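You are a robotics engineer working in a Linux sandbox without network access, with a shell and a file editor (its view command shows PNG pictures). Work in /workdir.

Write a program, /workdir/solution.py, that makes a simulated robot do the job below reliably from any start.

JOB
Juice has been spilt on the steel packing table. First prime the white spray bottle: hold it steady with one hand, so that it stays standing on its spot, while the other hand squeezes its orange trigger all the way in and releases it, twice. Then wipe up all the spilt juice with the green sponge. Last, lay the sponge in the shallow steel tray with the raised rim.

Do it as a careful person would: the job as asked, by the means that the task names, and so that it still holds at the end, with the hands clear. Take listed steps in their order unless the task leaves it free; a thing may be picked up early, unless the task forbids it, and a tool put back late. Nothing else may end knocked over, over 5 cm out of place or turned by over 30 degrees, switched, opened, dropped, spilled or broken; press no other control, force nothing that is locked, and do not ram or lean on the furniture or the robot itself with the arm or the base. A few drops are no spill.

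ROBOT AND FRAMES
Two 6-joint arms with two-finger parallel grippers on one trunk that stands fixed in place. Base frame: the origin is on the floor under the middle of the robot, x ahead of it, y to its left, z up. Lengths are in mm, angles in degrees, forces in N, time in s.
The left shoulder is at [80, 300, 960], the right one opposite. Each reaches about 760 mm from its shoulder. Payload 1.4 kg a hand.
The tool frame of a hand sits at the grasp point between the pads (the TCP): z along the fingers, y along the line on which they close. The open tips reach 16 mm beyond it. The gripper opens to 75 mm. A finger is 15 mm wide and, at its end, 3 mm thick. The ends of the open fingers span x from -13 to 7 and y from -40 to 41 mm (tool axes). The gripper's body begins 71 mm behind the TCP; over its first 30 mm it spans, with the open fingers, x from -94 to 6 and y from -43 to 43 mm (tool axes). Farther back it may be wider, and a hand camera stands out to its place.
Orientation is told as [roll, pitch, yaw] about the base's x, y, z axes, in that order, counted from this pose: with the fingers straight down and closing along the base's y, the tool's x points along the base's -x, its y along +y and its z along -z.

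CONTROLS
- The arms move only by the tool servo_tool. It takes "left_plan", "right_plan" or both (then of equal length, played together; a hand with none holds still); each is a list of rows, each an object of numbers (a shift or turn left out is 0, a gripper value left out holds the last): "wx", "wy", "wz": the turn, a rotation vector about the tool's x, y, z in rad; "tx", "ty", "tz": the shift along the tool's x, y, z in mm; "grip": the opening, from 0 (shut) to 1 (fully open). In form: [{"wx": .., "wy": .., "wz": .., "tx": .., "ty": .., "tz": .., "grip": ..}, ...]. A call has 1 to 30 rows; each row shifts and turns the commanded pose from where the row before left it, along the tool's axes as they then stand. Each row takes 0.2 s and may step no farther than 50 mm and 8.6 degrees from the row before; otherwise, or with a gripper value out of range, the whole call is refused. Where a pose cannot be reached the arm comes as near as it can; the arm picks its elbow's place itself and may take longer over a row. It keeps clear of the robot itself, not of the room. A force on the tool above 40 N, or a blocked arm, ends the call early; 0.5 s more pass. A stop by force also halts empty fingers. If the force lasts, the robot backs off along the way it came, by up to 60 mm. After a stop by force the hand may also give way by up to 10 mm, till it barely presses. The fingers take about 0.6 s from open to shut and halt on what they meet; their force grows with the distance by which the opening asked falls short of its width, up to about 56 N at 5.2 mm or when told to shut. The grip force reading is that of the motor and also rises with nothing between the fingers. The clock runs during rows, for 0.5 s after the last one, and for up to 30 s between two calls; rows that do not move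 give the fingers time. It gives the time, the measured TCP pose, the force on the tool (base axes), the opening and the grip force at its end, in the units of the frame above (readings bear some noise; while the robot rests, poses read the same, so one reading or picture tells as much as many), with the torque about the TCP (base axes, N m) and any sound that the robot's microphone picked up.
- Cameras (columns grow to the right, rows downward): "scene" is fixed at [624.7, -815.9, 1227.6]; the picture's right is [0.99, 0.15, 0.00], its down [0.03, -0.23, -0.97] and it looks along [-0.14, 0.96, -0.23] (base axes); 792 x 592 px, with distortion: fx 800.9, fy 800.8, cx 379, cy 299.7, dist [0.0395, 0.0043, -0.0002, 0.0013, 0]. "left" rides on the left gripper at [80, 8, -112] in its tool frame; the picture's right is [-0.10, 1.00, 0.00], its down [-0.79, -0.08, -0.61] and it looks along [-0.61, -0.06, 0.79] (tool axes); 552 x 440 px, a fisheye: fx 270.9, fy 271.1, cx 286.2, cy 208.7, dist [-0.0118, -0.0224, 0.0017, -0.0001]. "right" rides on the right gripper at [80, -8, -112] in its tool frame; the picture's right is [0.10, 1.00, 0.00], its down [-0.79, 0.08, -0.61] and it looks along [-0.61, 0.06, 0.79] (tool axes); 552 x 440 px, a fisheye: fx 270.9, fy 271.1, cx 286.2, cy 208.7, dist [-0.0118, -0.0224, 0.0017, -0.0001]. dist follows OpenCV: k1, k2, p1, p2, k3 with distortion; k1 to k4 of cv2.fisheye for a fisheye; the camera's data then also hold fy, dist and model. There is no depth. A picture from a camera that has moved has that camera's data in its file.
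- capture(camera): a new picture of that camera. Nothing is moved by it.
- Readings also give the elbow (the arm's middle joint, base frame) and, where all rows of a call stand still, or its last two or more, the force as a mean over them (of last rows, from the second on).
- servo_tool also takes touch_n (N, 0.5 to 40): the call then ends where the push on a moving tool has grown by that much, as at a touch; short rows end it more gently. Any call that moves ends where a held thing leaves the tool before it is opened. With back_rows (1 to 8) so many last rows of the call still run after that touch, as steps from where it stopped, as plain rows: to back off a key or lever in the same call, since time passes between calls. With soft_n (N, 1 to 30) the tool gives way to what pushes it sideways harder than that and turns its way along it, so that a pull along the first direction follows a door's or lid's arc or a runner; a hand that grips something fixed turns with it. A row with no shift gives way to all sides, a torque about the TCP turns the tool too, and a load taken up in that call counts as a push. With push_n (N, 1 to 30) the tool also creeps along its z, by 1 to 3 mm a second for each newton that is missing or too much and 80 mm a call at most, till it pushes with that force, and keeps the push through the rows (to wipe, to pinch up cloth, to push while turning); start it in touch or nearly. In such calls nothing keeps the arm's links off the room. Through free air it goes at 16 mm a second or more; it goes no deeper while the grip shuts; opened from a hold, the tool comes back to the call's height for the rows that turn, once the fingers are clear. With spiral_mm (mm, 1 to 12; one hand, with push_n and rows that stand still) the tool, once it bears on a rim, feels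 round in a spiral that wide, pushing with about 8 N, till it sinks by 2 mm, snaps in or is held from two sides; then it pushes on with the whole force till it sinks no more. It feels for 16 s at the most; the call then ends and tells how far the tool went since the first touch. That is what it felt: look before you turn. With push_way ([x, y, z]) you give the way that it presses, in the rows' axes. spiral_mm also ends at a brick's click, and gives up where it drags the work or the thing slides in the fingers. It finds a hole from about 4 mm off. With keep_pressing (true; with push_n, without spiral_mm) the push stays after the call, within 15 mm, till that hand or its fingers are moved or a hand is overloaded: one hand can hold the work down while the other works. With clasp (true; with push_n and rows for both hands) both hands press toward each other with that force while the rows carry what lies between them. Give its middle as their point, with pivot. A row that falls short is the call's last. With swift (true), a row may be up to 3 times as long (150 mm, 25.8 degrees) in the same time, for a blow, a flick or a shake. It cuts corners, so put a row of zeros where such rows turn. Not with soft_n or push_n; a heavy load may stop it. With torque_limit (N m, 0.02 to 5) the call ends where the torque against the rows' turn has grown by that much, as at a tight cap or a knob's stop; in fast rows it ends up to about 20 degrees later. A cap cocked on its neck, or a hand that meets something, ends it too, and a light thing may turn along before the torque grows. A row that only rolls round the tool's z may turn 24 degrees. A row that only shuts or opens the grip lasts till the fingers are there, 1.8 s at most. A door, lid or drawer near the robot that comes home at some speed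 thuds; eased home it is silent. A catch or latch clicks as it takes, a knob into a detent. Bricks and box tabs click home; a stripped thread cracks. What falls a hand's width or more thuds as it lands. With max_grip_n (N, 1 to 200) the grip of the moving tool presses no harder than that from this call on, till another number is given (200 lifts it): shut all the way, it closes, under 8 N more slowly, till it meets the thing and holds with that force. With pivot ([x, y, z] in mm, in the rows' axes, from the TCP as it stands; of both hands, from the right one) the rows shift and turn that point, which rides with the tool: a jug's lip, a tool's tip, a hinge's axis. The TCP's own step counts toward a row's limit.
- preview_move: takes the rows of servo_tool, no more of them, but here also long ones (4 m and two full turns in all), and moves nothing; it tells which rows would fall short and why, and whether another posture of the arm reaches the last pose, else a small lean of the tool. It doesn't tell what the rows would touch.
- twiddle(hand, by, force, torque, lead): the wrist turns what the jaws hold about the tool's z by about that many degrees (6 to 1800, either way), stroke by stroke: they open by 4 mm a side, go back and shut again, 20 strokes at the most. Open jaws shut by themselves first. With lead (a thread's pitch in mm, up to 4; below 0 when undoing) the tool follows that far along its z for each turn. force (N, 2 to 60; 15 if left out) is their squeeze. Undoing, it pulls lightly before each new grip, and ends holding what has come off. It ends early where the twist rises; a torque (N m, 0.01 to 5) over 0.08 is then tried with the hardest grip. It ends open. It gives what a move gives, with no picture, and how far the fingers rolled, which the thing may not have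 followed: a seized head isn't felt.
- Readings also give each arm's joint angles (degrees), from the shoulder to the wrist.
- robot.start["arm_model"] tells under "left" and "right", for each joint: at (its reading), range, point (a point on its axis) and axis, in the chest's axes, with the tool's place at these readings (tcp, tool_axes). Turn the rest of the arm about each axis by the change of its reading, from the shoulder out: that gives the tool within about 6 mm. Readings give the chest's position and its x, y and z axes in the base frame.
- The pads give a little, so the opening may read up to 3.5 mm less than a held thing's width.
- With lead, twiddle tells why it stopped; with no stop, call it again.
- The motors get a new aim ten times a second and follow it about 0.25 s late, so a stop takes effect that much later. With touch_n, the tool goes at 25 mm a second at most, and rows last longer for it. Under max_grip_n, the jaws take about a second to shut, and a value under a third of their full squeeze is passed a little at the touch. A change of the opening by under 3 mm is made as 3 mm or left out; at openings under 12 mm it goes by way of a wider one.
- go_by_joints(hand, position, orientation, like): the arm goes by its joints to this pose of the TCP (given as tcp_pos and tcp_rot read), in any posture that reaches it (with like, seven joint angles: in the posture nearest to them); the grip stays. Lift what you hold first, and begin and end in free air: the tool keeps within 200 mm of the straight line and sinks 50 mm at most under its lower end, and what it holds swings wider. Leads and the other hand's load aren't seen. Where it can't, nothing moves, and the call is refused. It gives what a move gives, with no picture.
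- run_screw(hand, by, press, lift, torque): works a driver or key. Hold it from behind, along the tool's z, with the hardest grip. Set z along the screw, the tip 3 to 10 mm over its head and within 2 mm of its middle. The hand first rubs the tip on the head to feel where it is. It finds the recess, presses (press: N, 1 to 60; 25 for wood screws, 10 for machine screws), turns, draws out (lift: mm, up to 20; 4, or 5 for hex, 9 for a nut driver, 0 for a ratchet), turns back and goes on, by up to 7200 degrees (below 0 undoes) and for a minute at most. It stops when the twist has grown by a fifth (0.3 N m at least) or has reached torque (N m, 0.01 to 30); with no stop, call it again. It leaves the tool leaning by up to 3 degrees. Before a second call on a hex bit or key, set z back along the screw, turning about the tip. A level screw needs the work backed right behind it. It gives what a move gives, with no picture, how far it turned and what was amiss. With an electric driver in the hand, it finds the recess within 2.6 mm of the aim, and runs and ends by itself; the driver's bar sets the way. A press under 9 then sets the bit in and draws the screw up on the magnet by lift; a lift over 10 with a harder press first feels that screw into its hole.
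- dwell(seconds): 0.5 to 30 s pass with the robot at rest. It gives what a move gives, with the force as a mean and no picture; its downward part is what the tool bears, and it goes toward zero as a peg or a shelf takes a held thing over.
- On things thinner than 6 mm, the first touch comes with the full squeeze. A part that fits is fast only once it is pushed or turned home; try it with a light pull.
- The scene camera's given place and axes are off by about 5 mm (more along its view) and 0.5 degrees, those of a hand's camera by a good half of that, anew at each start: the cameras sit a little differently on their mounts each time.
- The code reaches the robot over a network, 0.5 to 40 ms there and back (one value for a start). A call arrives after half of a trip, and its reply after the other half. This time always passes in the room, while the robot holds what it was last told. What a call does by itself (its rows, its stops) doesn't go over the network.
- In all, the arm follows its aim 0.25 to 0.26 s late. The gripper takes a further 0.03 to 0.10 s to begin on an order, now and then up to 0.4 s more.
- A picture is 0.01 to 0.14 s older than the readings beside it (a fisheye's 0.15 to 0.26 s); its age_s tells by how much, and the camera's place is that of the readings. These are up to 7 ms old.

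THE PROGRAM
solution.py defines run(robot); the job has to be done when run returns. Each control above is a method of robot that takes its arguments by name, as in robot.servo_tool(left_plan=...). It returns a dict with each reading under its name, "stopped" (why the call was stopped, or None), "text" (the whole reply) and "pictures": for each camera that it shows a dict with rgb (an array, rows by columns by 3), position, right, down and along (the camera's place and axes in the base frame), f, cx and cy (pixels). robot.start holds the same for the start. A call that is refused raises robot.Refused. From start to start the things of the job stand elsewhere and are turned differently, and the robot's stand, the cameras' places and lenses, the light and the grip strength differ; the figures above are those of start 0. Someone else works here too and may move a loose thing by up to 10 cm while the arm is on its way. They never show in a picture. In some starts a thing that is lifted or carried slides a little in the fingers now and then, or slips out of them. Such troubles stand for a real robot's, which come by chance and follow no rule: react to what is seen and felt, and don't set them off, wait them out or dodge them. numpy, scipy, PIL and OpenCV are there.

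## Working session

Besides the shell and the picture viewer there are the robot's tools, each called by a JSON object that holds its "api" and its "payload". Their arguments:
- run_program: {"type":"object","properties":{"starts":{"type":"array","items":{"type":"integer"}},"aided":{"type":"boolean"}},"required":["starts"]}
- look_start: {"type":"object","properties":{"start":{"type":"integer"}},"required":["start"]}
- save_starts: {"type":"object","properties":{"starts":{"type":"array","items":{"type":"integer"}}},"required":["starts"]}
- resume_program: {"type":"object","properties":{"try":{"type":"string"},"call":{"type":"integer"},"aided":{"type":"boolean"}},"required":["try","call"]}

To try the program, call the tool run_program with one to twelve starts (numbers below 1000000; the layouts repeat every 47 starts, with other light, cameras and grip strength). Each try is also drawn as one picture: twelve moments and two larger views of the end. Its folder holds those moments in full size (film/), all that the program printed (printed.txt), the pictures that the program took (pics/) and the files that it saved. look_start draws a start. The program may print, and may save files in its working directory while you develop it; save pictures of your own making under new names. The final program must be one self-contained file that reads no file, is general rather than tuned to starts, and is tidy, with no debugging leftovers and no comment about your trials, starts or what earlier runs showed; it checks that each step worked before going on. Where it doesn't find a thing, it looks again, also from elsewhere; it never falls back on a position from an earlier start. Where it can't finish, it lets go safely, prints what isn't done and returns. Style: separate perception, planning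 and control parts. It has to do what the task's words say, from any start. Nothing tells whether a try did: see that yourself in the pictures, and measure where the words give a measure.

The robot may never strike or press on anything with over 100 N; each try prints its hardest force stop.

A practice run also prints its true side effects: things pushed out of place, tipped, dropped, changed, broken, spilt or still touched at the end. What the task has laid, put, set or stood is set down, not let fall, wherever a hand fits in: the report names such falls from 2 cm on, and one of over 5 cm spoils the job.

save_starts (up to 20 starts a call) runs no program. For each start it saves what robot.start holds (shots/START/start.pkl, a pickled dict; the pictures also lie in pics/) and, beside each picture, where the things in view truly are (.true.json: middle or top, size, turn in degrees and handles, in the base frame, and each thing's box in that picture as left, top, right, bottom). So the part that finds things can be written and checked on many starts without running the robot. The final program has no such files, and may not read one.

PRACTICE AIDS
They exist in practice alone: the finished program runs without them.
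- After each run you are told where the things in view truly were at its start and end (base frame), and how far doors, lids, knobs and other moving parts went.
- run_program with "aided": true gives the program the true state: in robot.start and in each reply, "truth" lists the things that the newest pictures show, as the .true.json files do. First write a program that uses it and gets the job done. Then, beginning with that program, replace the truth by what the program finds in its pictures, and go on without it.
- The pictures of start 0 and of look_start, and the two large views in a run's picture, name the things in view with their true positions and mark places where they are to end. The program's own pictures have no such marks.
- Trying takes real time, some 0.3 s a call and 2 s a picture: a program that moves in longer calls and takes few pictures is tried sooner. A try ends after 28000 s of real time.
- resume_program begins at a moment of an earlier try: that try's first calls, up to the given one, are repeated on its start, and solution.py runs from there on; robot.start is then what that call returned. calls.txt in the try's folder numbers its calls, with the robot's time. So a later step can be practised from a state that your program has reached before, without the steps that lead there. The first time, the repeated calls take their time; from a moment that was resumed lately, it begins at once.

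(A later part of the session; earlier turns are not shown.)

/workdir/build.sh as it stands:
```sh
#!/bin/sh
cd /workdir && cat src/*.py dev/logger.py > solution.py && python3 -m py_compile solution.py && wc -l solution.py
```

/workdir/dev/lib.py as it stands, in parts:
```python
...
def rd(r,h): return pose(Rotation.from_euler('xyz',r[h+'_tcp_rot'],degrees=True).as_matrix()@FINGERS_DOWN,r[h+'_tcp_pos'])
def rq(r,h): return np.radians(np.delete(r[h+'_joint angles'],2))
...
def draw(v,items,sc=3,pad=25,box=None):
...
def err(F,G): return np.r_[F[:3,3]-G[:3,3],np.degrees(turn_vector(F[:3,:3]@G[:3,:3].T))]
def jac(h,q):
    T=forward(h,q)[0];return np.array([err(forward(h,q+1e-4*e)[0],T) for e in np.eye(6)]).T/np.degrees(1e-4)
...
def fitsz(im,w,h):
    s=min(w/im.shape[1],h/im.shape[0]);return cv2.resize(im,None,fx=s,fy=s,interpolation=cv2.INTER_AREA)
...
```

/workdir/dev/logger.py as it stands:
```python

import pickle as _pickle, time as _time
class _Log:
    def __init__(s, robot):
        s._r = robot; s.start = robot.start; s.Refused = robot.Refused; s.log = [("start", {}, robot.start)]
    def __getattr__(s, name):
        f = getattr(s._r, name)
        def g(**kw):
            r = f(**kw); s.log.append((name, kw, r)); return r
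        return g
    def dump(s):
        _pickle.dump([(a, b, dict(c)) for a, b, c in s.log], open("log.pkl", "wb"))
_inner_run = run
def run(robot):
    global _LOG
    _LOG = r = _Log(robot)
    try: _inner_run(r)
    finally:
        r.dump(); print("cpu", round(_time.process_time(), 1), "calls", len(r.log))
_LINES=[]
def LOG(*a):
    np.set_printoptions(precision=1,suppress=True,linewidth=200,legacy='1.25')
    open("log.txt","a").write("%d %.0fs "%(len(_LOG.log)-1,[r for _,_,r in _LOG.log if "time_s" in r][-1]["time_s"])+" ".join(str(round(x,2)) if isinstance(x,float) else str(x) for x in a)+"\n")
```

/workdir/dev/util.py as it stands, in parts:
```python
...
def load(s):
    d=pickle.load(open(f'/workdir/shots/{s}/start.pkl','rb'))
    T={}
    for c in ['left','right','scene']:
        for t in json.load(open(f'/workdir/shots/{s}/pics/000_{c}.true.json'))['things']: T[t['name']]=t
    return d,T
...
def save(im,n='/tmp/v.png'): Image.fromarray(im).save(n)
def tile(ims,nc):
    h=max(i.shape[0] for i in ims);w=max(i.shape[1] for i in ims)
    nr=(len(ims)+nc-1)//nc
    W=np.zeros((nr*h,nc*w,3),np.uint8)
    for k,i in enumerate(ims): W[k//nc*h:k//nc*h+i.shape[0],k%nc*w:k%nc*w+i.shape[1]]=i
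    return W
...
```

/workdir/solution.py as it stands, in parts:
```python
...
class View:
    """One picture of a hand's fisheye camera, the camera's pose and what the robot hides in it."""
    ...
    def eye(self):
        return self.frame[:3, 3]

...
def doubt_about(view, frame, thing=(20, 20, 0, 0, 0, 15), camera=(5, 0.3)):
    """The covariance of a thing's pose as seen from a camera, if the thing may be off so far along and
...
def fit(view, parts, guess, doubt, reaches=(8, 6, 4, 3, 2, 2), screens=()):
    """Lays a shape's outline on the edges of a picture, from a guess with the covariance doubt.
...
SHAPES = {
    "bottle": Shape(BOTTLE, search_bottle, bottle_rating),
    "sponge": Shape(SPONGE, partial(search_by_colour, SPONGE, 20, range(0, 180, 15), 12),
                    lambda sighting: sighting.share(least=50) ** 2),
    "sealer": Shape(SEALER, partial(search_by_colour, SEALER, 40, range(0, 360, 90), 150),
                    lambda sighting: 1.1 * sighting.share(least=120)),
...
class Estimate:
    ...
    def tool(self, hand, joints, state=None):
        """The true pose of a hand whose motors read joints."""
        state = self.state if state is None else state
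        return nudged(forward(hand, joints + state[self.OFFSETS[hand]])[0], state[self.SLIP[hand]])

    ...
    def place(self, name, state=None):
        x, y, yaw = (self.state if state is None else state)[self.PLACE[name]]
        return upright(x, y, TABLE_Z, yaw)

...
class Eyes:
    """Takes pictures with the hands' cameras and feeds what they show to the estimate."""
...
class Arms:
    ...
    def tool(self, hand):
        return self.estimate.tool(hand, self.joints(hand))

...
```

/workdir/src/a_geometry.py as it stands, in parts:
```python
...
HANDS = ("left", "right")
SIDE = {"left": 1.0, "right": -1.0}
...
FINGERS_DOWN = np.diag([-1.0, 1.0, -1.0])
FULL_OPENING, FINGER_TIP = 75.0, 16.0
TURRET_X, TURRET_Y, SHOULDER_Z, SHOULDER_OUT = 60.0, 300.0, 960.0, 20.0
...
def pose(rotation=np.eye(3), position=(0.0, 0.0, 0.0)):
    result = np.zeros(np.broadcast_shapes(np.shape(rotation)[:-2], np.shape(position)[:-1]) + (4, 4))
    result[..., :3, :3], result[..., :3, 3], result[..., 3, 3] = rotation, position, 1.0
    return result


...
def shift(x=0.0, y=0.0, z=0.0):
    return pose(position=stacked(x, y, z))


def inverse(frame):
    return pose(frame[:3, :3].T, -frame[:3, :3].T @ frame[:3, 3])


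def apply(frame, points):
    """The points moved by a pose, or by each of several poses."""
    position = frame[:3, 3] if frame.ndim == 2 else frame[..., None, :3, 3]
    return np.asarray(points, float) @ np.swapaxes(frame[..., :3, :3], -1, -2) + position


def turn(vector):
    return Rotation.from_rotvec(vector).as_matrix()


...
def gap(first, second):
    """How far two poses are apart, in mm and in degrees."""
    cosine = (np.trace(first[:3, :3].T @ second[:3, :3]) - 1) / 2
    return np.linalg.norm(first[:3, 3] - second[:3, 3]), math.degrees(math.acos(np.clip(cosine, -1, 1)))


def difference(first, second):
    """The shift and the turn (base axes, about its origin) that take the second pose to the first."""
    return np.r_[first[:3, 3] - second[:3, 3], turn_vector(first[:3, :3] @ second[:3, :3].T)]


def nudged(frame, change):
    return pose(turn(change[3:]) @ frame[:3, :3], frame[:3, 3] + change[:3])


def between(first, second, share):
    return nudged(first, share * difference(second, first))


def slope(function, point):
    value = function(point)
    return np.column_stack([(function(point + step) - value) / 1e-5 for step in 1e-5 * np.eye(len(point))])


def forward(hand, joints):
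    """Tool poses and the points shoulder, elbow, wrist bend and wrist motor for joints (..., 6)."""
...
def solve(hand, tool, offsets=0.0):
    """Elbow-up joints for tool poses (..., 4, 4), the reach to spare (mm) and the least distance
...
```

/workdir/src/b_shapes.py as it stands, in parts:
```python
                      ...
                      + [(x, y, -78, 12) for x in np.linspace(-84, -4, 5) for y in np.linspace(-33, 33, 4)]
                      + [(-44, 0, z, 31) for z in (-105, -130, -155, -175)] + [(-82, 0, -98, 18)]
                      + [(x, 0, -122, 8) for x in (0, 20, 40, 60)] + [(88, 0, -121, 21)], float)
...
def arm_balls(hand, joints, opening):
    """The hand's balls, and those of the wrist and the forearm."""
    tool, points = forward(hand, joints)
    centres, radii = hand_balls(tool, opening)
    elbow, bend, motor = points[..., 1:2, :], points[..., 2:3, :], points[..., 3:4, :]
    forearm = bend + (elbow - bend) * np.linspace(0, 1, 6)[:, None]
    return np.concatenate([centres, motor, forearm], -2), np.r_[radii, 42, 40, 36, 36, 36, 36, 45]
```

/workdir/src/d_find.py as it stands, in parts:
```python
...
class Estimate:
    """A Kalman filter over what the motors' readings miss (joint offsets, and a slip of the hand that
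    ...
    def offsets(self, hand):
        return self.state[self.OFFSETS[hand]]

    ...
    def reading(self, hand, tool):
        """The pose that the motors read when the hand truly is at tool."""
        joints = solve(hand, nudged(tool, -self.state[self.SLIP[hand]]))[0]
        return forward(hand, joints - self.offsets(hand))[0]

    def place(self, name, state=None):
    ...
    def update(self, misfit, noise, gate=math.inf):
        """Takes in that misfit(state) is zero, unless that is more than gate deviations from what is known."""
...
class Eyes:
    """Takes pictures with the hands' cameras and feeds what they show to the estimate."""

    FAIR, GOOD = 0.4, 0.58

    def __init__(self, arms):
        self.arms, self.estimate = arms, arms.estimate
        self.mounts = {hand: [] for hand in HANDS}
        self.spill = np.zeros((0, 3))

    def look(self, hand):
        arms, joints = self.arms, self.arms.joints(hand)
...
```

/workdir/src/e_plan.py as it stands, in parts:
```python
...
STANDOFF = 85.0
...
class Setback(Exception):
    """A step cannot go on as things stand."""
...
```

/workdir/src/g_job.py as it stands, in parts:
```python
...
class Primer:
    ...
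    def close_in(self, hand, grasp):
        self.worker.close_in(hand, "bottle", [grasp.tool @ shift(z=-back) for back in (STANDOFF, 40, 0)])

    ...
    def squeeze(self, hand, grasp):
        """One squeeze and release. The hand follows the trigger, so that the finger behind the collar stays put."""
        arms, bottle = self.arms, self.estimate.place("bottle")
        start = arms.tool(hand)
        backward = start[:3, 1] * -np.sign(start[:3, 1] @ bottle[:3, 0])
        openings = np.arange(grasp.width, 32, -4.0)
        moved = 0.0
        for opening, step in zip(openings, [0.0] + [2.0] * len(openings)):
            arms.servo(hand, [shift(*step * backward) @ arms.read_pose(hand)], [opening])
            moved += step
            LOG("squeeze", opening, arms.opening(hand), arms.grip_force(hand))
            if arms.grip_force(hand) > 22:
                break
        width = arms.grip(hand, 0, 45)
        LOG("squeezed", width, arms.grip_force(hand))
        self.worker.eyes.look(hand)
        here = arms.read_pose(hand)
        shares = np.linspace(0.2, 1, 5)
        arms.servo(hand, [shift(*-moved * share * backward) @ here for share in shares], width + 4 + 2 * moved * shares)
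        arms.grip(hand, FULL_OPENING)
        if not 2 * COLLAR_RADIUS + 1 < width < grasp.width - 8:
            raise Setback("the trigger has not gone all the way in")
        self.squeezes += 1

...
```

View /tmp/v.png

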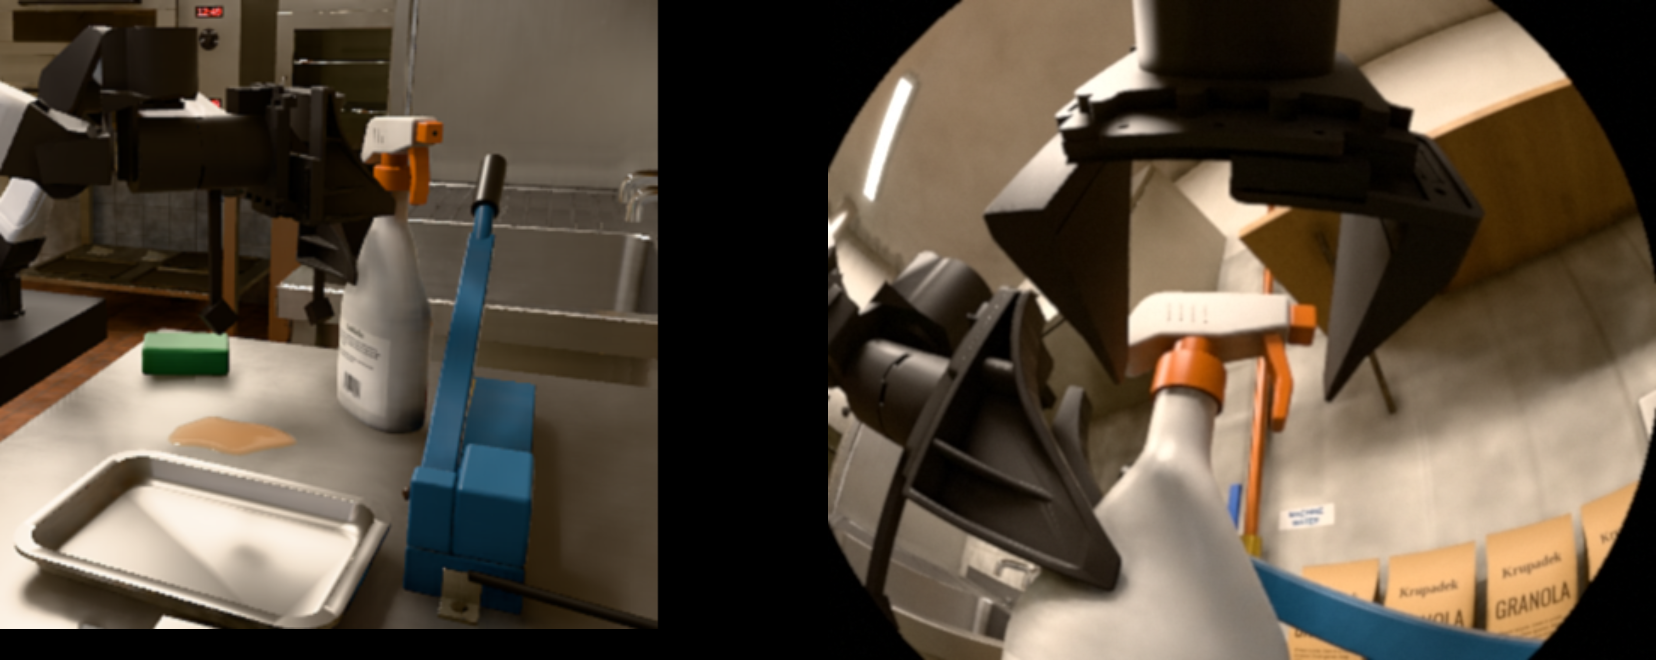

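```bash
cd /workdir/dev && cat lag.py; cat > lag2.py <<'EOF'
from lib import *
L=pickle.load(open(sys.argv[1]+'/log.pkl','rb'));last=L[0][2];C={h:rd(last,h) for h in HANDS}
np.set_printoptions(precision=2,suppress=True,linewidth=200,sign=' ',floatmode='fixed')
for i,(n,k,r) in enumerate(L):
    if n=='servo_tool':
        h=[x for x in k if 'plan' in x][0][:-5];q0=solve(h,C[h])[0]
        for w in k[h+'_plan']: C[h]=C[h]@pose(turn([w['wx'],w['wy'],w['wz']]),(w['tx'],w['ty'],w['tz']))
        q=solve(h,C[h])[0];m=solve(h,rd(r,h))[0];m0=solve(h,rd(last,h))[0]
        J=jac(h,m);tau=(J[:3].T@np.array(r.get(h+'_mean force',r[h+'_ft_force']))*57.3/1000+J[3:].T@np.array(r[h+'_wrist_torque']))
        if h[0]==sys.argv[2] and int(sys.argv[3])<=i<=int(sys.argv[4]): print(i,'moved',np.degrees(m-m0),'lag',np.degrees(q-m),'tau',tau)
    if 'time_s' in r:last=r
EOF
python3 lag2.py ../runs/009_start29 r 0 110
```

```text
from lib import *
np.set_printoptions(precision=2)
L=pickle.load(open(sys.argv[1]+'/log.pkl','rb'));last=L[0][2];C={h:rd(last,h) for h in HANDS}
for i,(n,k,r) in enumerate(L):
    if n=='servo_tool':
        h=[x for x in k if 'plan' in x][0][:-5]
        for w in k[h+'_plan']: C[h]=C[h]@pose(turn([w['wx'],w['wy'],w['wz']]),(w['tx'],w['ty'],w['tz']))
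        if r['stopped'] or i>int(sys.argv[3]): break
        if h==sys.argv[2]: print(i,'moved',np.degrees(rq(r,h)-rq(last,h)).round(1),'cmd-q',np.degrees(solve(h,C[h])[0]-solve(h,rd(r,h))[0]),'spare',solve(h,C[h])[1].round())
    if 'time_s' in r:last=r
2 moved [ -0.21  -9.37 -20.97  24.84  -0.25  -0.30] lag [-0.02 -0.30 -0.78  0.38 -0.09  0.08] tau [ 0.06  0.42  0.43 -0.09 -0.06  0.02]
4 moved [ 20.88   0.46 -24.32  -3.81   5.59  10.02] lag [ 0.41  0.42 -0.26 -0.36  0.55  0.16] tau [-0.25  0.08  0.30  0.26  0.12 -0.12]
8 moved [ 10.67 -23.44  35.12 -44.45 -13.61 -12.79] lag [-0.01 -0.11  0.28 -0.40 -0.47 -0.38] tau [-0.42 -0.62 -1.46 -0.87  0.19 -0.01]
28 moved [-12.08  43.58  -7.77 -58.25 -14.20   4.94] lag [-0.13  0.98 -1.50  0.15 -0.34  0.18] tau [ 0.42 -0.04  1.19  0.57 -0.30  0.12]
31 moved [  1.56   9.74 -15.73   4.77   1.78   0.24] lag [ 0.19  1.01 -1.03  0.36  0.18  0.27] tau [ 0.07 -0.22  1.35  0.63 -0.38  0.05]
32 moved [ 0.39  0.11  0.05 -0.11  0.29 -0.03] lag [ 0.11  0.88 -0.30  0.43  0.40  0.40] tau [-0.44 -1.22 -1.12 -0.51  0.12  0.01]
33 moved [-0.06  0.10  0.04  1.26  0.21  0.34] lag [ 0.15  0.84 -0.45  0.56  0.49  0.06] tau [ 0.13 -0.58  0.46  0.23 -0.25  0.02]
34 moved [ 0.11  0.20 -0.07 -0.12  0.51 -0.00] lag [ 0.08  0.70 -0.45  0.38  0.16  0.11] tau [-0.23 -0.91 -0.19 -0.08 -0.06 -0.01]
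35 moved [ 0.08 -0.06  0.11 -0.30  0.09 -0.01] lag [ 0.03  0.72 -0.56  0.26  0.05  0.17] tau [ 0.14  0.05  0.63  0.34 -0.18  0.04]
36 moved [-0.06  0.08 -0.14  0.06 -0.06 -0.00] lag [ 0.14  0.67 -0.53  0.09  0.37  0.23] tau [ 0.35 -0.10  1.30  0.64 -0.38  0.09]
38 moved [ 0.09  0.04 -0.13  0.04 -0.31  0.04] lag [ 0.05  0.68 -0.56 -0.39 -0.25  0.26] tau [ 0.13  0.04  1.43  0.72 -0.28  0.06]
39 moved [ 0.07  0.03 -0.12 -0.20  0.08  0.02] lag [-0.00  0.65 -0.48 -0.65 -0.57  0.26] tau [-0.12  0.07  1.01  0.52 -0.16  0.05]
40 moved [-0.15 -0.04  0.09 -0.59 -0.94 -0.06] lag [ 0.02  0.14  0.22 -0.54 -0.05  0.10] tau [ 0.11 -0.49 -0.28 -0.12 -0.03  0.01]
41 moved [ 0.06 -0.03  0.09 -0.15  0.16  0.06] lag [-0.04  0.18  0.13 -0.08  0.03  0.10] tau [-0.11 -0.83 -1.19 -0.56  0.15 -0.03]
42 moved [ 0.01  0.02  0.02  0.01  0.31 -0.03] lag [-0.01  0.20  0.11  0.19  0.17  0.12] tau [-0.06 -0.20 -0.68 -0.36  0.10 -0.08]
43 moved [-0.09 -0.04  0.56  0.39 -0.01 -0.04] lag [ 0.05 -0.25  0.14  0.07  0.24 -0.04] tau [-0.17  0.32 -0.19 -0.12  0.14 -0.08]
44 moved [-1.41 -9.19 12.91 -3.59 -1.00 -0.27] lag [-0.32 -0.83  0.41 -0.33 -0.30  0.08] tau [-0.24  0.53 -1.05 -0.44  0.42 -0.08]
48 moved [ 11.46 -45.82  10.48  55.98  12.21  -4.59] lag [ 0.15 -0.54  0.30  0.71  0.25 -0.06] tau [-0.43 -0.50 -1.21 -0.80  0.16 -0.04]
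87 moved [-11.62  43.42  -6.32 -56.37 -11.61   1.85] lag [-0.22  0.91 -1.46  0.01 -0.17  0.28] tau [ 0.82  0.04  1.47  0.72 -0.42  0.14]
89 moved [ 0.07  1.39 -3.70  0.31  0.04  0.84] lag [-0.04  1.14 -1.54  0.64  0.18  0.21] tau [ 0.29 -0.22  1.20  0.57 -0.33  0.10]
91 moved [  2.03  10.19 -14.25   4.56   2.73  -0.02] lag [ 0.08  0.50 -0.62  0.38  0.04  0.31] tau [-0.00  0.32  1.50  0.72 -0.29  0.06]
92 moved [ 0.09 -0.10  0.30 -0.22 -0.12  0.31] lag [ 0.16 -0.13  0.29  0.16  0.06  0.08] tau [-0.40 -0.42 -1.34 -0.65  0.33 -0.09]
93 moved [ 0.04 -0.08  0.86  0.03  0.04 -0.01] lag [ 0.19 -0.67  0.31 -0.08  0.04 -0.13] tau [-0.66  0.34 -0.77 -0.40  0.34 -0.09]
94 moved [ 0.04 -0.02  0.23 -0.38 -0.15 -0.37] lag [ 0.18 -1.20  0.11  0.05  0.16  0.03] tau [-0.88  1.08 -0.56 -0.29  0.48 -0.10]
95 moved [-0.02 -0.23  0.04 -1.12 -0.02  0.02] lag [ 0.23 -1.00  0.04 -0.25  0.20  0.03] tau [-0.59  0.39 -0.64 -0.29  0.31 -0.06]
97 moved [ 0.04 -0.09  0.07 -0.38 -0.26  0.01] lag [ 0.23 -0.91 -0.09 -0.09 -0.07  0.03] tau [-0.24  0.45 -0.25 -0.10  0.21 -0.05]
98 moved [-0.01 -0.06  0.06 -0.11 -0.11  0.00] lag [ 0.24 -0.76 -0.28  0.18 -0.23  0.03] tau [-0.66  0.75 -0.39 -0.19  0.39 -0.09]
99 moved [ 0.12  0.02 -0.01  0.39  0.02 -0.00] lag [ 0.13 -0.74 -0.36  0.09 -0.37  0.03] tau [-0.15  0.79  0.60  0.30  0.06  0.01]
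100 moved [  1.18   6.78 -13.79   5.50   0.18   0.04] lag [ 0.29  1.21 -0.68  0.29  1.21  0.06] tau [-0.01 -0.95  0.91  0.50 -0.46  0.05]
101 moved [ 0.18  1.45 -1.22 -1.18  0.59  0.63] lag [ 0.23  1.69  0.27  1.62  2.16 -0.48] tau [-0.07 -2.44 -0.20 -0.01 -0.48  0.11]
102 moved [ 0.10  0.82  1.34  1.18  2.50 -0.61] lag [ 0.05  1.30 -0.01  1.68  0.63 -0.34] tau [-0.22 -2.74 -1.94 -0.98  0.02  0.01]
103 moved [ 0.00  0.40  0.04  1.80 -0.59 -0.16] lag [-0.10  0.59 -0.48  0.07 -0.31 -0.18] tau [ 0.18  0.16  1.58  0.88 -0.29  0.12]
104 moved [-0.08  0.19 -0.90 -0.99 -1.08  0.02] lag [-0.18 -0.34  0.01 -0.60 -0.17 -0.00] tau [ 0.45  0.62  1.05  0.58 -0.21  0.08]
105 moved [-0.02 -0.18  0.19 -0.92  0.08  0.02] lag [-0.24 -1.09  0.32 -0.36 -0.11  0.15] tau [-0.12  0.75 -0.49 -0.29  0.23 -0.04]
106 moved [ -3.34 -19.28  27.46  -8.94  -3.14   0.34] lag [-0.04 -0.84  0.19  0.05  0.09  0.04] tau [-0.01  0.60 -0.96 -0.40  0.27 -0.05]
```

```bash
cd /workdir/dev && cat > lag3.py <<'EOF'
from lib import *
import matplotlib;matplotlib.use('Agg');import matplotlib.pyplot as plt
EOF
python3 -c "import matplotlib" ; python3 lag2.py ../runs/009_start29 l 0 60 | cut -c1-95; python3 lag2.py ../runs/007_start0 r 0 200 | cut -c1-95; python3 - <<'EOF'
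import pickle,glob
for f in sorted(glob.glob('/workdir/runs/*/log.pkl')):
    L=pickle.load(open(f,'rb'))
    for i,(n,k,r) in enumerate(L):
        if n=='servo_tool' and (r['stopped'] or 'reach' in r['text']): print(f[14:26],i,r['stopped'],[l for l in r['text'].split('\n') if 'reach' in l or 'row' in l])
EOF
```

```text
1 moved [  0.11  -6.61 -20.66  22.47   0.27   0.02] lag [ 0.08 -0.60 -0.73  0.43  0.12  0.18] t
3 moved [ 26.41 -17.01  -2.37  -7.91   1.06   1.16] lag [ 0.28 -0.82 -0.09 -0.45  0.33  0.22] t
7 moved [ -7.02 -39.80  45.07 -44.46   6.55   0.38] lag [-0.45  0.24 -0.23 -0.10  0.05  0.15] t
11 moved [-11.14  56.71  -9.51 -60.76 -51.25  -7.57] lag [-0.29  0.37 -0.18 -0.36 -0.22 -0.17] 
13 moved [ 3.58  6.69 -7.52 -0.23  2.05 -0.18] lag [ 0.14  0.46 -0.77  0.85  0.17 -0.28] tau [ 
14 moved [ 0.47  0.09 -0.97  1.87  0.42 -0.39] lag [ 0.09  0.50 -0.35  0.10  0.13  0.04] tau [ 
15 moved [-0.01 -0.02 -0.19  0.55  0.01  0.04] lag [ 0.12  0.48 -0.17 -0.06  0.28  0.03] tau [ 
16 moved [-0.10  0.20 -0.09 -0.02 -0.20 -0.01] lag [ 0.25  0.25 -0.09  0.23  0.65  0.13] tau [ 
18 moved [-0.07 -0.04  0.44 -0.57 -0.28  0.08] lag [-0.06  0.02  0.84 -0.93 -0.29  0.18] tau [-
19 moved [-0.21 -0.00  1.40 -1.53 -1.12  0.14] lag [-0.17 -0.20  0.34 -0.56 -0.13  0.11] tau [-
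20 moved [-0.13  0.01 -0.06 -0.88 -0.07  0.02] lag [-0.03 -0.19  0.33 -0.86  0.29  0.17] tau [ 
21 moved [ 3.04  5.35 -8.72  2.29  3.70  0.24] lag [ 0.13  0.74 -0.80  0.71 -0.01  0.31] tau [ 
22 moved [ 0.16  0.83 -0.74  1.35 -0.28  0.21] lag [ 0.15  0.87 -1.13  0.81 -0.02  0.28] tau [ 
23 moved [ 0.03  0.14 -0.38  0.14  0.12  0.00] lag [ 0.15  0.76 -0.80  0.39  0.02  0.29] tau [ 
25 moved [-0.01 -0.01 -0.02 -0.10 -0.72  0.06] lag [ 0.17  0.75 -0.84  0.77 -0.11  0.24] tau [ 
26 moved [ 0.03  0.11 -0.38  0.85 -0.04 -0.08] lag [ 0.14  0.65 -0.46 -0.07 -0.07  0.32] tau [ 
27 moved [ 0.04 -0.02  0.05 -0.07  0.23  0.17] lag [ 0.11  0.67 -0.50  0.00 -0.30  0.15] tau [ 
45 moved [-0.00 -0.01  0.02 -0.13 -0.01 -0.03] lag [ 0.13  0.64 -0.46  0.10 -0.16  0.19] tau [ 
46 moved [ -6.35 -12.43  18.69  -4.75  -5.58  -0.92] lag [-0.09 -0.66  0.23 -0.49 -0.03 -0.12] 
47 moved [ 10.26 -57.90   7.93  61.90  53.10   7.68] lag [ 1.13 -0.84  1.07  0.25  1.25  0.82] 
51 moved [ -9.88  55.27  -5.33 -61.77 -49.62  -6.88] lag [ 0.10  0.25  0.04 -1.24  0.06  0.05] 
53 moved [ 3.54  6.89 -9.48 -0.10  2.95 -0.20] lag [ 0.24  0.65 -0.65  0.25  0.34 -0.09] tau [ 
54 moved [-0.04  0.20 -0.47  1.41 -0.09 -0.02] lag [ 0.28  0.49 -0.24 -0.02  0.64 -0.04] tau [ 
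55 moved [ 0.04  0.00  0.02 -0.03  0.04  0.00] lag [ 0.28  0.53 -0.35  0.34  0.67 -0.10] tau [-
56 moved [ 0.12  0.01 -0.05  0.20  0.63 -0.04] lag [ 0.16  0.56 -0.41  0.50  0.07 -0.11] tau [ 
57 moved [-0.04  0.03 -0.03  0.04 -0.33 -0.03] lag [ 0.18  0.56 -0.44  0.63  0.11 -0.10] tau [ 
59 moved [-3.34 -5.83  8.47 -0.67 -3.44 -0.62] lag [-0.33 -0.45  0.32 -1.03 -0.40 -0.17] tau [-
60 moved [  9.37 -57.16   7.73  60.23  49.77   7.73] lag [ 0.00  0.19  0.16  0.17  0.21  0.39] 
2 moved [  0.03  -9.13 -21.75  25.69  -0.10   0.23] lag [-0.22 -0.22 -0.27 -0.01 -0.32 -0.22] t
5 moved [ 21.03   0.66 -23.54  -4.13   5.09   9.21] lag [ 0.14 -0.22  0.54 -0.89  0.38  0.33] t
9 moved [ 11.41 -26.33  37.29 -47.46 -12.38 -13.97] lag [ 0.28 -0.50  0.56 -0.41 -0.19 -0.40] t
24 moved [  5.88  71.74 -26.00 -86.68  13.54  -2.05] lag [-0.01  0.51 -0.73 -0.61  0.29 -0.18] 
26 moved [ -0.76   8.21 -18.69   8.34   0.22   0.04] lag [-0.17  0.84 -0.93  0.86  0.52  0.05] 
27 moved [-0.16  0.37 -0.15  1.41  0.17  0.21] lag [-0.14  0.78 -0.79  0.75  0.59  0.07] tau [-
29 moved [ -0.79  12.21 -26.14  13.51  -0.01   0.02] lag [-0.19  1.17 -1.22  0.94  0.01  0.29] 
30 moved [-0.01  0.33 -0.35  0.29 -0.22  0.40] lag [-0.19  0.83 -0.56  0.48 -0.31  0.10] tau [ 
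31 moved [-0.06 -0.06  0.18  0.13 -0.35 -0.02] lag [-0.14  0.55 -0.07 -0.10 -0.28 -0.06] tau [ 
32 moved [ 0.07 -0.02  0.58 -0.57  0.06 -0.02] lag [-0.16  0.30 -0.18 -0.11 -0.31 -0.19] tau [ 
34 moved [-0.03 -0.01  0.01 -0.02 -0.29 -0.32] lag [-0.15  0.02 -0.52  0.32 -0.30 -0.04] tau [ 
35 moved [ 0.00  0.05 -0.44  1.02  0.04  0.01] lag [-0.14 -0.29 -0.43 -0.27 -0.32  0.09] tau [-
36 moved [-0.05  0.04 -0.01 -0.77 -0.17  0.14] lag [-0.08 -0.65 -0.29 -0.10 -0.18  0.08] tau [ 
37 moved [ 0.03 -0.04  0.00  0.04 -0.06  0.02] lag [-0.05 -0.98 -0.16  0.04  0.02  0.05] tau [ 
39 moved [ 0.03 -0.10  0.15 -0.15  0.02 -0.04] lag [-0.09 -0.88 -0.31  0.19  0.00  0.09] tau [ 
40 moved [ 0.01 -0.05 -0.00  0.05  0.01 -0.00] lag [-0.09 -0.83 -0.31  0.15 -0.00  0.09] tau [ 
41 moved [-0.02 -0.02  0.06 -0.04 -0.02  0.01] lag [-0.13 -0.86 -0.29  0.15 -0.04  0.10] tau [ 
42 moved [-0.10  0.06 -0.13  0.06  0.10  0.00] lag [-0.17 -1.01  0.03  0.00 -0.27  0.16] tau [ 
43 moved [-0.04 -0.03  0.04  0.09  0.07  0.01] lag [-0.28 -1.07  0.16 -0.16 -0.47  0.20] tau [ 
44 moved [-0.13 -0.02  0.01  0.15 -0.23 -0.03] lag [-0.30 -1.13  0.32 -0.39 -0.38  0.29] tau [ 
45 moved [-0.24 -0.54  0.97 -0.04 -0.69 -0.42] lag [-0.20 -0.68 -0.47 -0.43  0.17  0.76] tau [-
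46 moved [-0.03 -0.05  0.15 -0.17  0.04 -0.19] lag [-0.22 -0.65 -0.58 -0.28  0.10  0.97] tau [-
47 moved [-0.00  0.01  0.01  0.01  0.07 -0.13] lag [-0.21 -0.66 -0.59 -0.29  0.03  1.10] tau [ 
48 moved [ 0.02 -0.03  0.02  0.10  0.06 -0.37] lag [-0.23 -0.63 -0.61 -0.39 -0.03  1.47] tau [-
51 moved [ 0.45  0.16 -0.16 -0.00  0.20  0.32] lag [-0.19 -0.51 -1.02 -0.11  0.22  0.98] tau [ 
52 moved [ 0.13 -0.04 -0.10  0.24  0.04  0.02] lag [-0.12 -0.33 -1.19 -0.23  0.37  0.88] tau [-
53 moved [-0.05 -0.00 -0.02  0.02 -0.05  0.02] lag [-0.07 -0.33 -1.17 -0.25  0.42  0.86] tau [ 
56 moved [  0.90 -19.17  44.01 -23.94   1.02  -0.25] lag [ 0.02 -1.63  0.21 -1.31  0.36  0.74] 
57 moved [-0.04 -1.21  0.94 -0.74 -0.14 -0.18] lag [ 0.07 -1.59  0.07 -1.18  0.39  0.85] tau [-
58 moved [ -4.53 -73.34  25.96  86.11 -13.40   3.20] lag [-1.67 -2.05  2.18 -1.15 -2.08  0.68] 
004_start0/l 20 None ['left hand out of reach, approached as far as the arm can: row 7 (row 7: joint 4 at its end (1 is at the shoulder); short by 17.0 mm and 2.0 degrees)']
004_start0/l 21 None ['right hand out of reach, approached as far as the arm can: row 7 (row 7: joint 4 at its end (1 is at the shoulder); short by 19.0 mm and 3.0 degrees)']
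007_start0/l 45 stopped in row 2 (right hand): the held thing left the tool; the commanded pose is now the measured one ['stopped in row 2 (right hand): the held thing left the tool; the commanded pose is now the measured one']
007_start0/l 46 stopped in row 2 (right hand): the held thing left the tool; the commanded pose is now the measured one ['stopped in row 2 (right hand): the held thing left the tool; the commanded pose is now the measured one']
007_start0/l 47 stopped in row 2 (right hand): the held thing left the tool; the commanded pose is now the measured one ['stopped in row 2 (right hand): the held thing left the tool; the commanded pose is now the measured one']
007_start29/ 46 stopped in row 2 (right hand): the held thing left the tool; the commanded pose is now the measured one ['stopped in row 2 (right hand): the held thing left the tool; the commanded pose is now the measured one']
007_start29/ 47 stopped in row 2 (right hand): the held thing left the tool; the commanded pose is now the measured one ['stopped in row 2 (right hand): the held thing left the tool; the commanded pose is now the measured one']
007_start29/ 48 stopped in row 2 (right hand): the held thing left the tool; the commanded pose is now the measured one ['stopped in row 2 (right hand): the held thing left the tool; the commanded pose is now the measured one']
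007_start29/ 49 stopped in row 2 (right hand): the held thing left the tool; the commanded pose is now the measured one ['stopped in row 2 (right hand): the held thing left the tool; the commanded pose is now the measured one']
007_start29/ 50 stopped in row 2 (right hand): the held thing left the tool; the commanded pose is now the measured one ['stopped in row 2 (right hand): the held thing left the tool; the commanded pose is now the measured one']Traceback (most recent call last):
  File "<string>", line 1, in <module>
    import matplotlib
ModuleNotFoundError: No module named 'matplotlib'
```

```bash
cd /workdir && cat >> dev/logger.py <<'EOF'
_VIEWS=[]
_look0=Eyes.look
def _look(s,hand):
    v=_look0(s,hand);e=s.estimate
    _VIEWS.append(dict(call=len(_LOG.log)-1,hand=hand,frame=v.frame.copy(),hidden=np.packbits(v.hidden),places={n:e.place(n) for n in e.known},tools={h:s.arms.tool(h) for h in HANDS},state=e.state.copy(),spill=s.spill))
    _pickle.dump(_VIEWS,open("views.pkl","wb"))
    return v
Eyes.look=_look
EOF
cat >> dev/lib.py <<'EOF'
def views(run):
    run=run if '/' in run else glob.glob('/workdir/runs/'+run+'*')[0]
    L=pickle.load(open(run+'/log.pkl','rb'));out=[]
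    for d in pickle.load(open(run+'/views.pkl','rb')):
        v=View(L[d['call']][2]['pictures'][d['hand']]);v.frame=d['frame'];v.hidden=np.unpackbits(d['hidden'])[:v.hidden.size].reshape(v.hidden.shape);v.d=d;v.call=d['call'];v.hand=d['hand'];v.places=d['places'];v.run=run;out.append(v)
    return out
EOF
cat > dev/replay.py <<'EOF'
import sys,pickle,os
run=os.path.abspath(sys.argv[1]);L=pickle.load(open(run+'/log.pkl','rb'))
os.makedirs('/tmp/rp',exist_ok=True);os.chdir('/tmp/rp');os.system('rm -f log.txt')
class R:
    class Refused(Exception):pass
    start=L[0][2];i=0
    def __getattr__(s,n):
        def f(**k):
            R.i+=1;assert L[R.i][0]==n,(R.i,n);return L[R.i][2]
        return f
g={};exec(open(sys.argv[2] if len(sys.argv)>2 else '/workdir/solution.py').read(),g);g['run'](R())
EOF
./build.sh && python3 dev/replay.py runs/009_start29 && cp /tmp/rp/views.pkl runs/009_start29/ && cd dev && cat > show.py <<'EOF'
from lib import *
V={v.call:v for v in views(sys.argv[1])};name=sys.argv[2];ims=[]
for c in sys.argv[3:]:
    v=V[int(c)];g=v.places[name];sh=SHAPES[name]
    first=np.clip(10*v.focal[0]/np.linalg.norm(g[:2,3]-v.eye[:2]),6,20)
    s=fit(v,sh.parts,g,doubt_about(v,g,(4,4,0,0,0,5),(4,.25)),np.geomspace(first,2,8).round())
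    print(c,round(sh.rating(s),2),s.shown,s.matched,err(s.frame,g))
    ims.append(fitsz(draw(v,[(sh.parts,s.frame)],3),1500//min(len(sys.argv)-3,4),900 if len(sys.argv)<8 else 500))
save(tile(ims,min(len(ims),4)))
EOF
python3 show.py 009 bottle 17 58 24 37
```

```text
1741 solution.py
priming the bottle: the right hand did not get to where it was sent
priming the bottle: the bottle is not where it was
priming the bottle: the bottle is not where it was
priming the bottle: the right hand did not get to where it was sent
Not done: priming the bottle, wiping up the juice, laying the sponge in the tray
cpu 56.1 calls 109
17 0.42 [106  15  11  17  25   9   0   0   0] [61.  14.   4.   6.   9.2  1.5  0.   0.   0. ] [-6.7  5.4 -4.6  0.2 -0.1 -2.7]
58 0.35 [108  14  10  25  24  10   0   0   0] [61.4 14.   6.  16.2  4.6  2.   0.   0.   0. ] [-3.8 -0.8 -3.4  0.   0.1 -0.9]
24 0.57 [110  13   6   0  29   2   0   0   0] [76.7 13.   0.   0.  14.7  0.   0.   0.   0. ] [-2.  -2.3 -0.6 -0.1  0.2  1. ]
37 0.63 [76 29 60  6 35 18 27 30 23] [46.6 15.  41.   2.8 19.   5.  19.  19.  23. ] [-0.3  2.4  2.4 -0.  -0.2  0.6]
```

View /tmp/v.png

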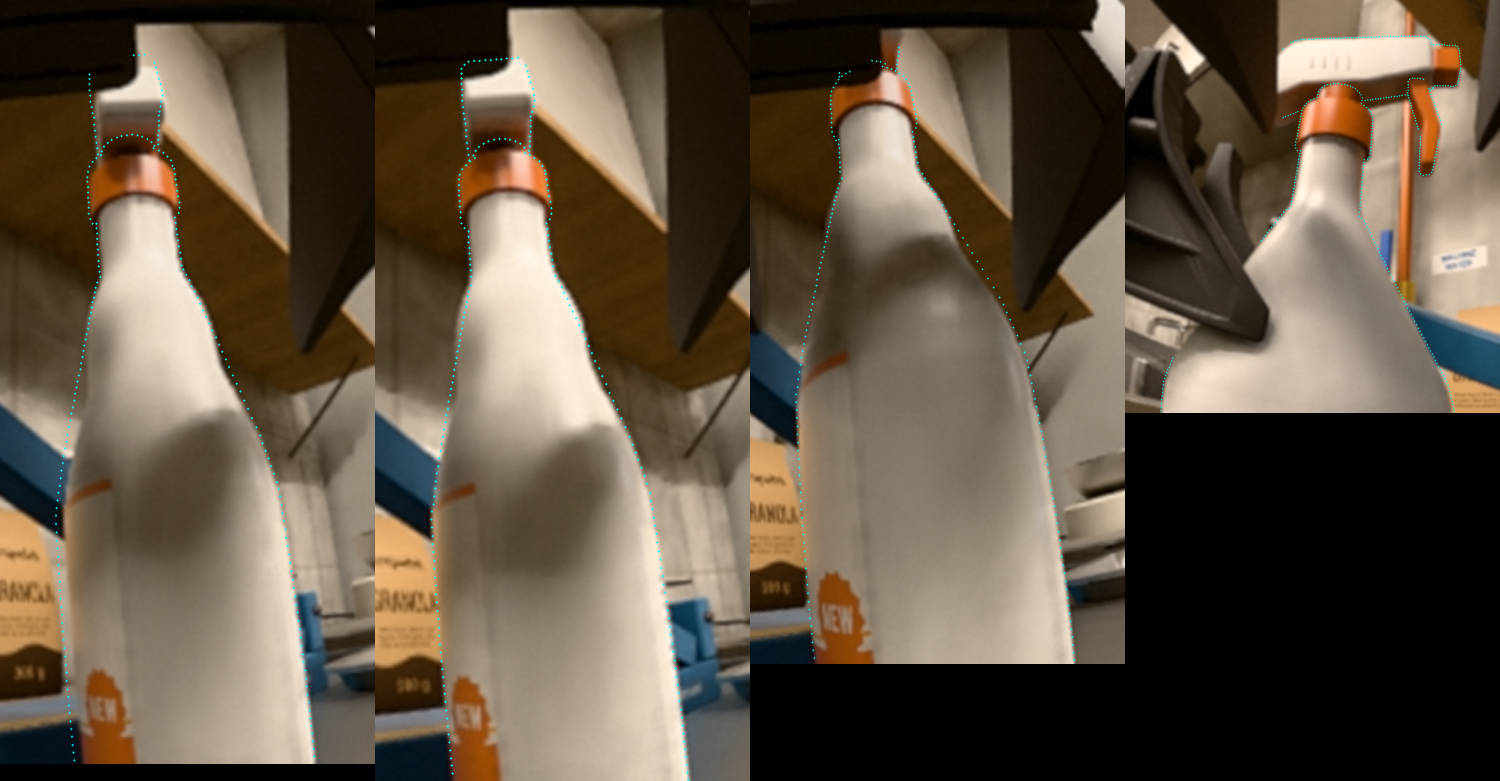

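```bash
cd /workdir && python3 - <<'EOF'
p='src/b_shapes.py';s=open(p).read()
s=s.replace("""                      + [(-44, 0, z, 31)""","""                      + [(2, y, -62, 9) for y in np.linspace(-33, 33, 7)]
                      + [(-44, 0, z, 31)""");open(p,'w').write(s)
p='src/d_find.py';s=open(p).read()
s=s.replace('''        """The pose that the motors read when the hand truly is at tool."""
        joints = solve(hand, nudged(tool, -self.state[self.SLIP[hand]]))[0]
        return forward(hand, joints - self.offsets(hand))[0]
''','''        """The joints that the motors read when the hand truly is at tool."""
        return solve(hand, nudged(tool, -self.state[self.SLIP[hand]]))[0] - self.offsets(hand)
''').replace("FAIR, GOOD = 0.4, 0.58","FAIR, GOOD = 0.3, 0.58");open(p,'w').write(s)
EOF
cd dev; python3 - <<'EOF'
from lib import *
np.set_printoptions(precision=2)
L=pickle.load(open('../runs/009_start29/log.pkl','rb'))
E=[];Q=[]
for n,k,r in L:
    if 'time_s' in r:
        for h in HANDS: E.append(err(forward(h,rq(r,h))[0],rd(r,h)));Q.append(np.degrees(solve(h,rd(r,h))[0]-rq(r,h)))
print(np.mean(E,0),np.std(E,0),np.abs(E).max(0));print(np.mean(Q,0),np.std(Q,0))
for i in range(28,44):
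    r=L[i][2]
    if 'time_s' in r: print(r['left_tcp_pos'],r['left_joint angles'],forward('left',rq(r,'left'))[0][:3,3])
EOF
```

```text
[ 0.12  0.03 -0.04 -0.01  0.02  0.01] [0.17 0.26 0.3  0.03 0.05 0.05] [0.79 0.7  1.04 0.1  0.14 0.15]
[ 0.   -0.04  0.03  0.    0.01 -0.02] [0.03 0.04 0.06 0.06 0.06 0.04]
[618.8, 44.9, 1042.2] [14.8, 33.4, 0.0, 88.4, -27.2, 50.0, -6.0] [ 618.98   45.26 1042.27]
[618.8, 44.9, 1042.2] [14.8, 33.4, 0.0, 88.4, -27.2, 50.0, -6.0] [ 618.98   45.26 1042.27]
[618.8, 44.9, 1042.2] [14.8, 33.4, 0.0, 88.4, -27.2, 50.0, -6.0] [ 618.98   45.26 1042.27]
[618.8, 44.9, 1042.2] [14.8, 33.4, 0.0, 88.4, -27.2, 50.0, -6.0] [ 618.98   45.26 1042.27]
[618.8, 44.9, 1042.2] [14.8, 33.4, 0.0, 88.4, -27.2, 50.0, -6.0] [ 618.98   45.26 1042.27]
[618.8, 44.9, 1042.2] [14.8, 33.4, 0.0, 88.4, -27.2, 50.0, -6.0] [ 618.98   45.26 1042.27]
[618.8, 44.9, 1042.2] [14.8, 33.4, 0.0, 88.4, -27.2, 50.0, -6.0] [ 618.98   45.26 1042.27]
[618.8, 44.9, 1042.2] [14.8, 33.4, 0.0, 88.4, -27.2, 50.0, -6.0] [ 618.98   45.26 1042.27]
[618.8, 44.9, 1042.2] [14.8, 33.4, 0.0, 88.4, -27.2, 50.0, -6.0] [ 618.98   45.26 1042.27]
[618.8, 44.9, 1042.2] [14.8, 33.4, 0.0, 88.4, -27.2, 50.0, -6.0] [ 618.98   45.26 1042.27]
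[618.8, 44.9, 1042.2] [14.8, 33.4, 0.0, 88.4, -27.2, 50.0, -6.0] [ 618.98   45.26 1042.27]
[618.8, 44.9, 1042.2] [14.8, 33.4, 0.0, 88.4, -27.2, 50.0, -6.0] [ 618.98   45.26 1042.27]
[618.8, 44.9, 1042.2] [14.8, 33.4, 0.0, 88.4, -27.2, 50.0, -6.0] [ 618.98   45.26 1042.27]
```

```bash
cd /workdir && cat > src/f_control.py <<'EOF'


# =============================================================================
# CONTROL
# =============================================================================

class Arms:
    """Moves the hands to true poses, going by the readings and the estimate of their errors."""

    # How far each joint's aim has to lead before the joint overcomes its friction.
    SLACK = np.radians([0.15, 0.7, 0.45, 0.35, 0.2, 0.15])

    def __init__(self, robot):
        self.robot, self.readings, self.estimate = robot, dict(robot.start), Estimate()
        self.lead = {hand: np.zeros(6) for hand in HANDS}

    def joints(self, hand):
        return np.radians(np.delete(self.readings[hand + "_joint angles"], 2))

    def read_pose(self, hand):
        rotation = Rotation.from_euler("xyz", self.readings[hand + "_tcp_rot"], degrees=True).as_matrix()
        return pose(rotation @ FINGERS_DOWN, self.readings[hand + "_tcp_pos"])

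    def tool(self, hand):
        return self.estimate.tool(hand, self.joints(hand))

    def opening(self, hand):
        return self.readings[hand + "_width"]

    def grip_force(self, hand):
        return self.readings[hand + "_finger_force"]

    def balls(self, hand):
        joints = self.joints(hand) + self.estimate.offsets(hand)
        centres, radii = arm_balls(hand, joints, self.opening(hand))
        return apply(self.tool(hand) @ inverse(forward(hand, joints)[0]), centres), radii

    def servo(self, hand, path, openings=None, **options):
        """Steps through rows of joint readings, taking up the slack; tells whether it got to the last."""
        joints, lead, slack = self.joints(hand), self.lead[hand], self.SLACK.copy()
        slack[1] *= np.linalg.norm(self.tool(hand)[:2, 3] - (TURRET_X, SIDE[hand] * TURRET_Y)) / 650
        aims = [joints + lead]
        for before, after in zip([joints, *path], path):
            lead = np.clip(lead + 3 * (after - before), -slack, slack)
            aims.append(after + lead)
        poses = forward(hand, aims)[0]
        rows = [dict(zip(("tx", "ty", "tz", "wx", "wy", "wz"), difference(inverse(before) @ after, pose()).tolist()))
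                for before, after in zip(poses, poses[1:])]
        for row, opening in zip(rows, [] if openings is None else openings):
            row["grip"] = float(np.clip(opening / FULL_OPENING, 0, 1))
        self.lead[hand] = np.zeros(6)
        for first in range(0, len(rows), 30):
            reply = self.robot.servo_tool(**{hand + "_plan": rows[first:first + 30]}, **options)
            self.readings.update(reply)
            if reply["stopped"] or "out of reach" in reply["text"]:
                LOG("servo stop", hand, reply["stopped"], [l for l in reply["text"].split("\n") if "reach" in l])
                return False
        self.lead[hand] = np.clip(aims[-1] - self.joints(hand), -slack, slack)
        return True

    def follow(self, hand, tools, step=24.0):
        """Moves along true poses by step mm a row at most, and comes to rest."""
        corners = np.array([self.joints(hand)] + [self.estimate.reading(hand, tool) for tool in tools])
        poses = forward(hand, corners)[0]
        rows = np.r_[0, np.cumsum([np.max(np.divide(gap(*pair), (step, step / 5))) + 1e-6
                                   for pair in zip(poses, poses[1:])])]
        marks = np.interp(np.linspace(0, rows[-1], math.ceil(rows[-1]) + 1)[1:-1], rows, range(len(rows)))
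        path = [solve(hand, between(poses[int(mark)], poses[int(mark) + 1], mark % 1))[0] for mark in marks]
        return self.servo(hand, path + [corners[-1]] * 2)

    def settle(self, hand, tool):
        """Moves straight to a true pose and makes up for what the soft joints fall short. The last
        millimetres are left to the wrist, which sticks the least."""
        for tolerance in np.linspace(1, 2, 8):
            here = self.tool(hand)
            error = (inverse(here) @ tool)[:3, 3]
            if abs(error[2]) > 2.2 * tolerance or math.hypot(*error[:2]) > 6 * tolerance or gap(here, tool)[1] > 3 * tolerance:
                target = tool
            elif math.hypot(*error[:2]) > tolerance:
                joints = solve(hand, here)[0]
                rate = slope(lambda q: forward(hand, q)[0][:3, 3], joints)[:, 3:5]
                joints[3:5] += np.linalg.lstsq(rate, here[:3, :3] @ error, rcond=None)[0]
                target = forward(hand, joints)[0]
            else:
                break
            if not self.follow(hand, [target], 10):
                break
        if gap(self.tool(hand), tool)[0] > 6:
            raise Setback(f"the {hand} hand did not get to where it was sent")

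    def nudge(self, hand, vector, step=12.0):
        """Shifts a hand's aim; against something firm, that changes how hard it presses."""
        return self.follow(hand, [shift(*vector) @ self.tool(hand)], step)

    def grip(self, hand, opening, force=200):
        self.servo(hand, [self.joints(hand)] * 2, [opening] * 2, max_grip_n=force)
        return self.opening(hand)
EOF
python3 - <<'EOF'
p='src/g_job.py';s=open(p).read()
s=s.replace("for back in (STANDOFF, 40, 0)]","for back in (STANDOFF, 45, 24, 12, 0)]")
s=s.replace("arms.servo(hand, [shift(*step * backward) @ arms.read_pose(hand)], [opening])","arms.servo(hand, [self.estimate.reading(hand, shift(*step * backward) @ arms.tool(hand))], [opening])")
s=s.replace("        here = arms.read_pose(hand)\n","        here = arms.tool(hand)\n").replace("[shift(*-moved * share * backward) @ here for share in shares]","[self.estimate.reading(hand, shift(*-moved * share * backward) @ here) for share in shares]")
open(p,'w').write(s)
EOF
./build.sh
```

```text
1752 solution.py
```

{"api": "run_program", "payload": {"starts": [29], "aided": true}}

```text
start 29: the program ran to its end; ended at 141 s after 67 calls; force stops 0; side effects: none; picture: runs/010_start29/film.png
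truly, at the start (base frame, mm): spray bottle middle [642.0, 26.0, 1035.0], turned 128.0 degrees; third spray bottle trigger middle [664.0, -3.0, 1125.0], turned to -0.0 degrees (shut 0.0, open 20.0); sponge middle [430.0, 80.0, 915.0]; shallow steel tray middle [575.0, -255.0, 911.0], turned 175.0 degrees; label scale print button middle [566.0, -538.0, 919.0], slid to -0.0 (shut 0.0, open 3.0); label scale tare button middle [566.0, -572.0, 919.0], slid to -0.0 (shut 0.0, open 3.0); label scale middle [676.0, -480.0, 909.0], turned -90.0 degrees; label scale pan middle [700.0, -480.0, 929.0], slid to 0.2 (shut 0.0, open 9.0)
truly, at the end (base frame, mm): spray bottle middle [642.0, 26.0, 1035.0], turned 128.0 degrees; third spray bottle trigger middle [664.0, -3.0, 1125.0], turned to -0.0 degrees (shut 0.0, open 20.0); sponge middle [430.0, 80.0, 915.0]; shallow steel tray middle [575.0, -255.0, 911.0], turned 175.0 degrees; bag sealer bar middle [713.0, -27.0, 1019.0], turned to 22.0 degrees (shut 0.0, open 22.0); granola pouch middle [999.0, 120.0, 995.0], turned -90.0 degrees; granola pouch middle [999.0, 5.0, 995.0], turned -90.0 degrees; stopcock middle [973.0, 270.0, 1140.0], turned to 0.0 degrees (shut 90.0, open 0.0)
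truly, parts that move: third spray bottle trigger turns from 0 (shut) to 20 (open) degrees: -0 at the start, -0 to -0 on the way, -0 at the end; label scale print button slides from 0 (shut) to 3 (open) mm: -0 at the start, -0 to -0 on the way, -0 at the end; label scale tare button slides from 0 (shut) to 3 (open) mm: -0 at the start, -0 to -0 on the way, -0 at the end; label scale pan slides from 0 (shut) to 9 (open) mm: 0.2 at the start, 0.2 to 0.2 on the way, 0.2 at the end; bag sealer bar turns from 0 (shut) to 22 (open) degrees: 22 at the start, 22 to 22 on the way, 22 at the end; stopcock turns from 90 (shut) to 0 (open) degrees: 0 at the start, 0 to 0 on the way, 0 at the end
priming the bottle: the bottle is not where it was
priming the bottle: the bottle is not where it was
priming the bottle: the bottle is not where it was
priming the bottle: the bottle is not where it was
Not done: priming the bottle, wiping up the juice, laying the sponge in the tray
cpu 67.9 calls 68
```

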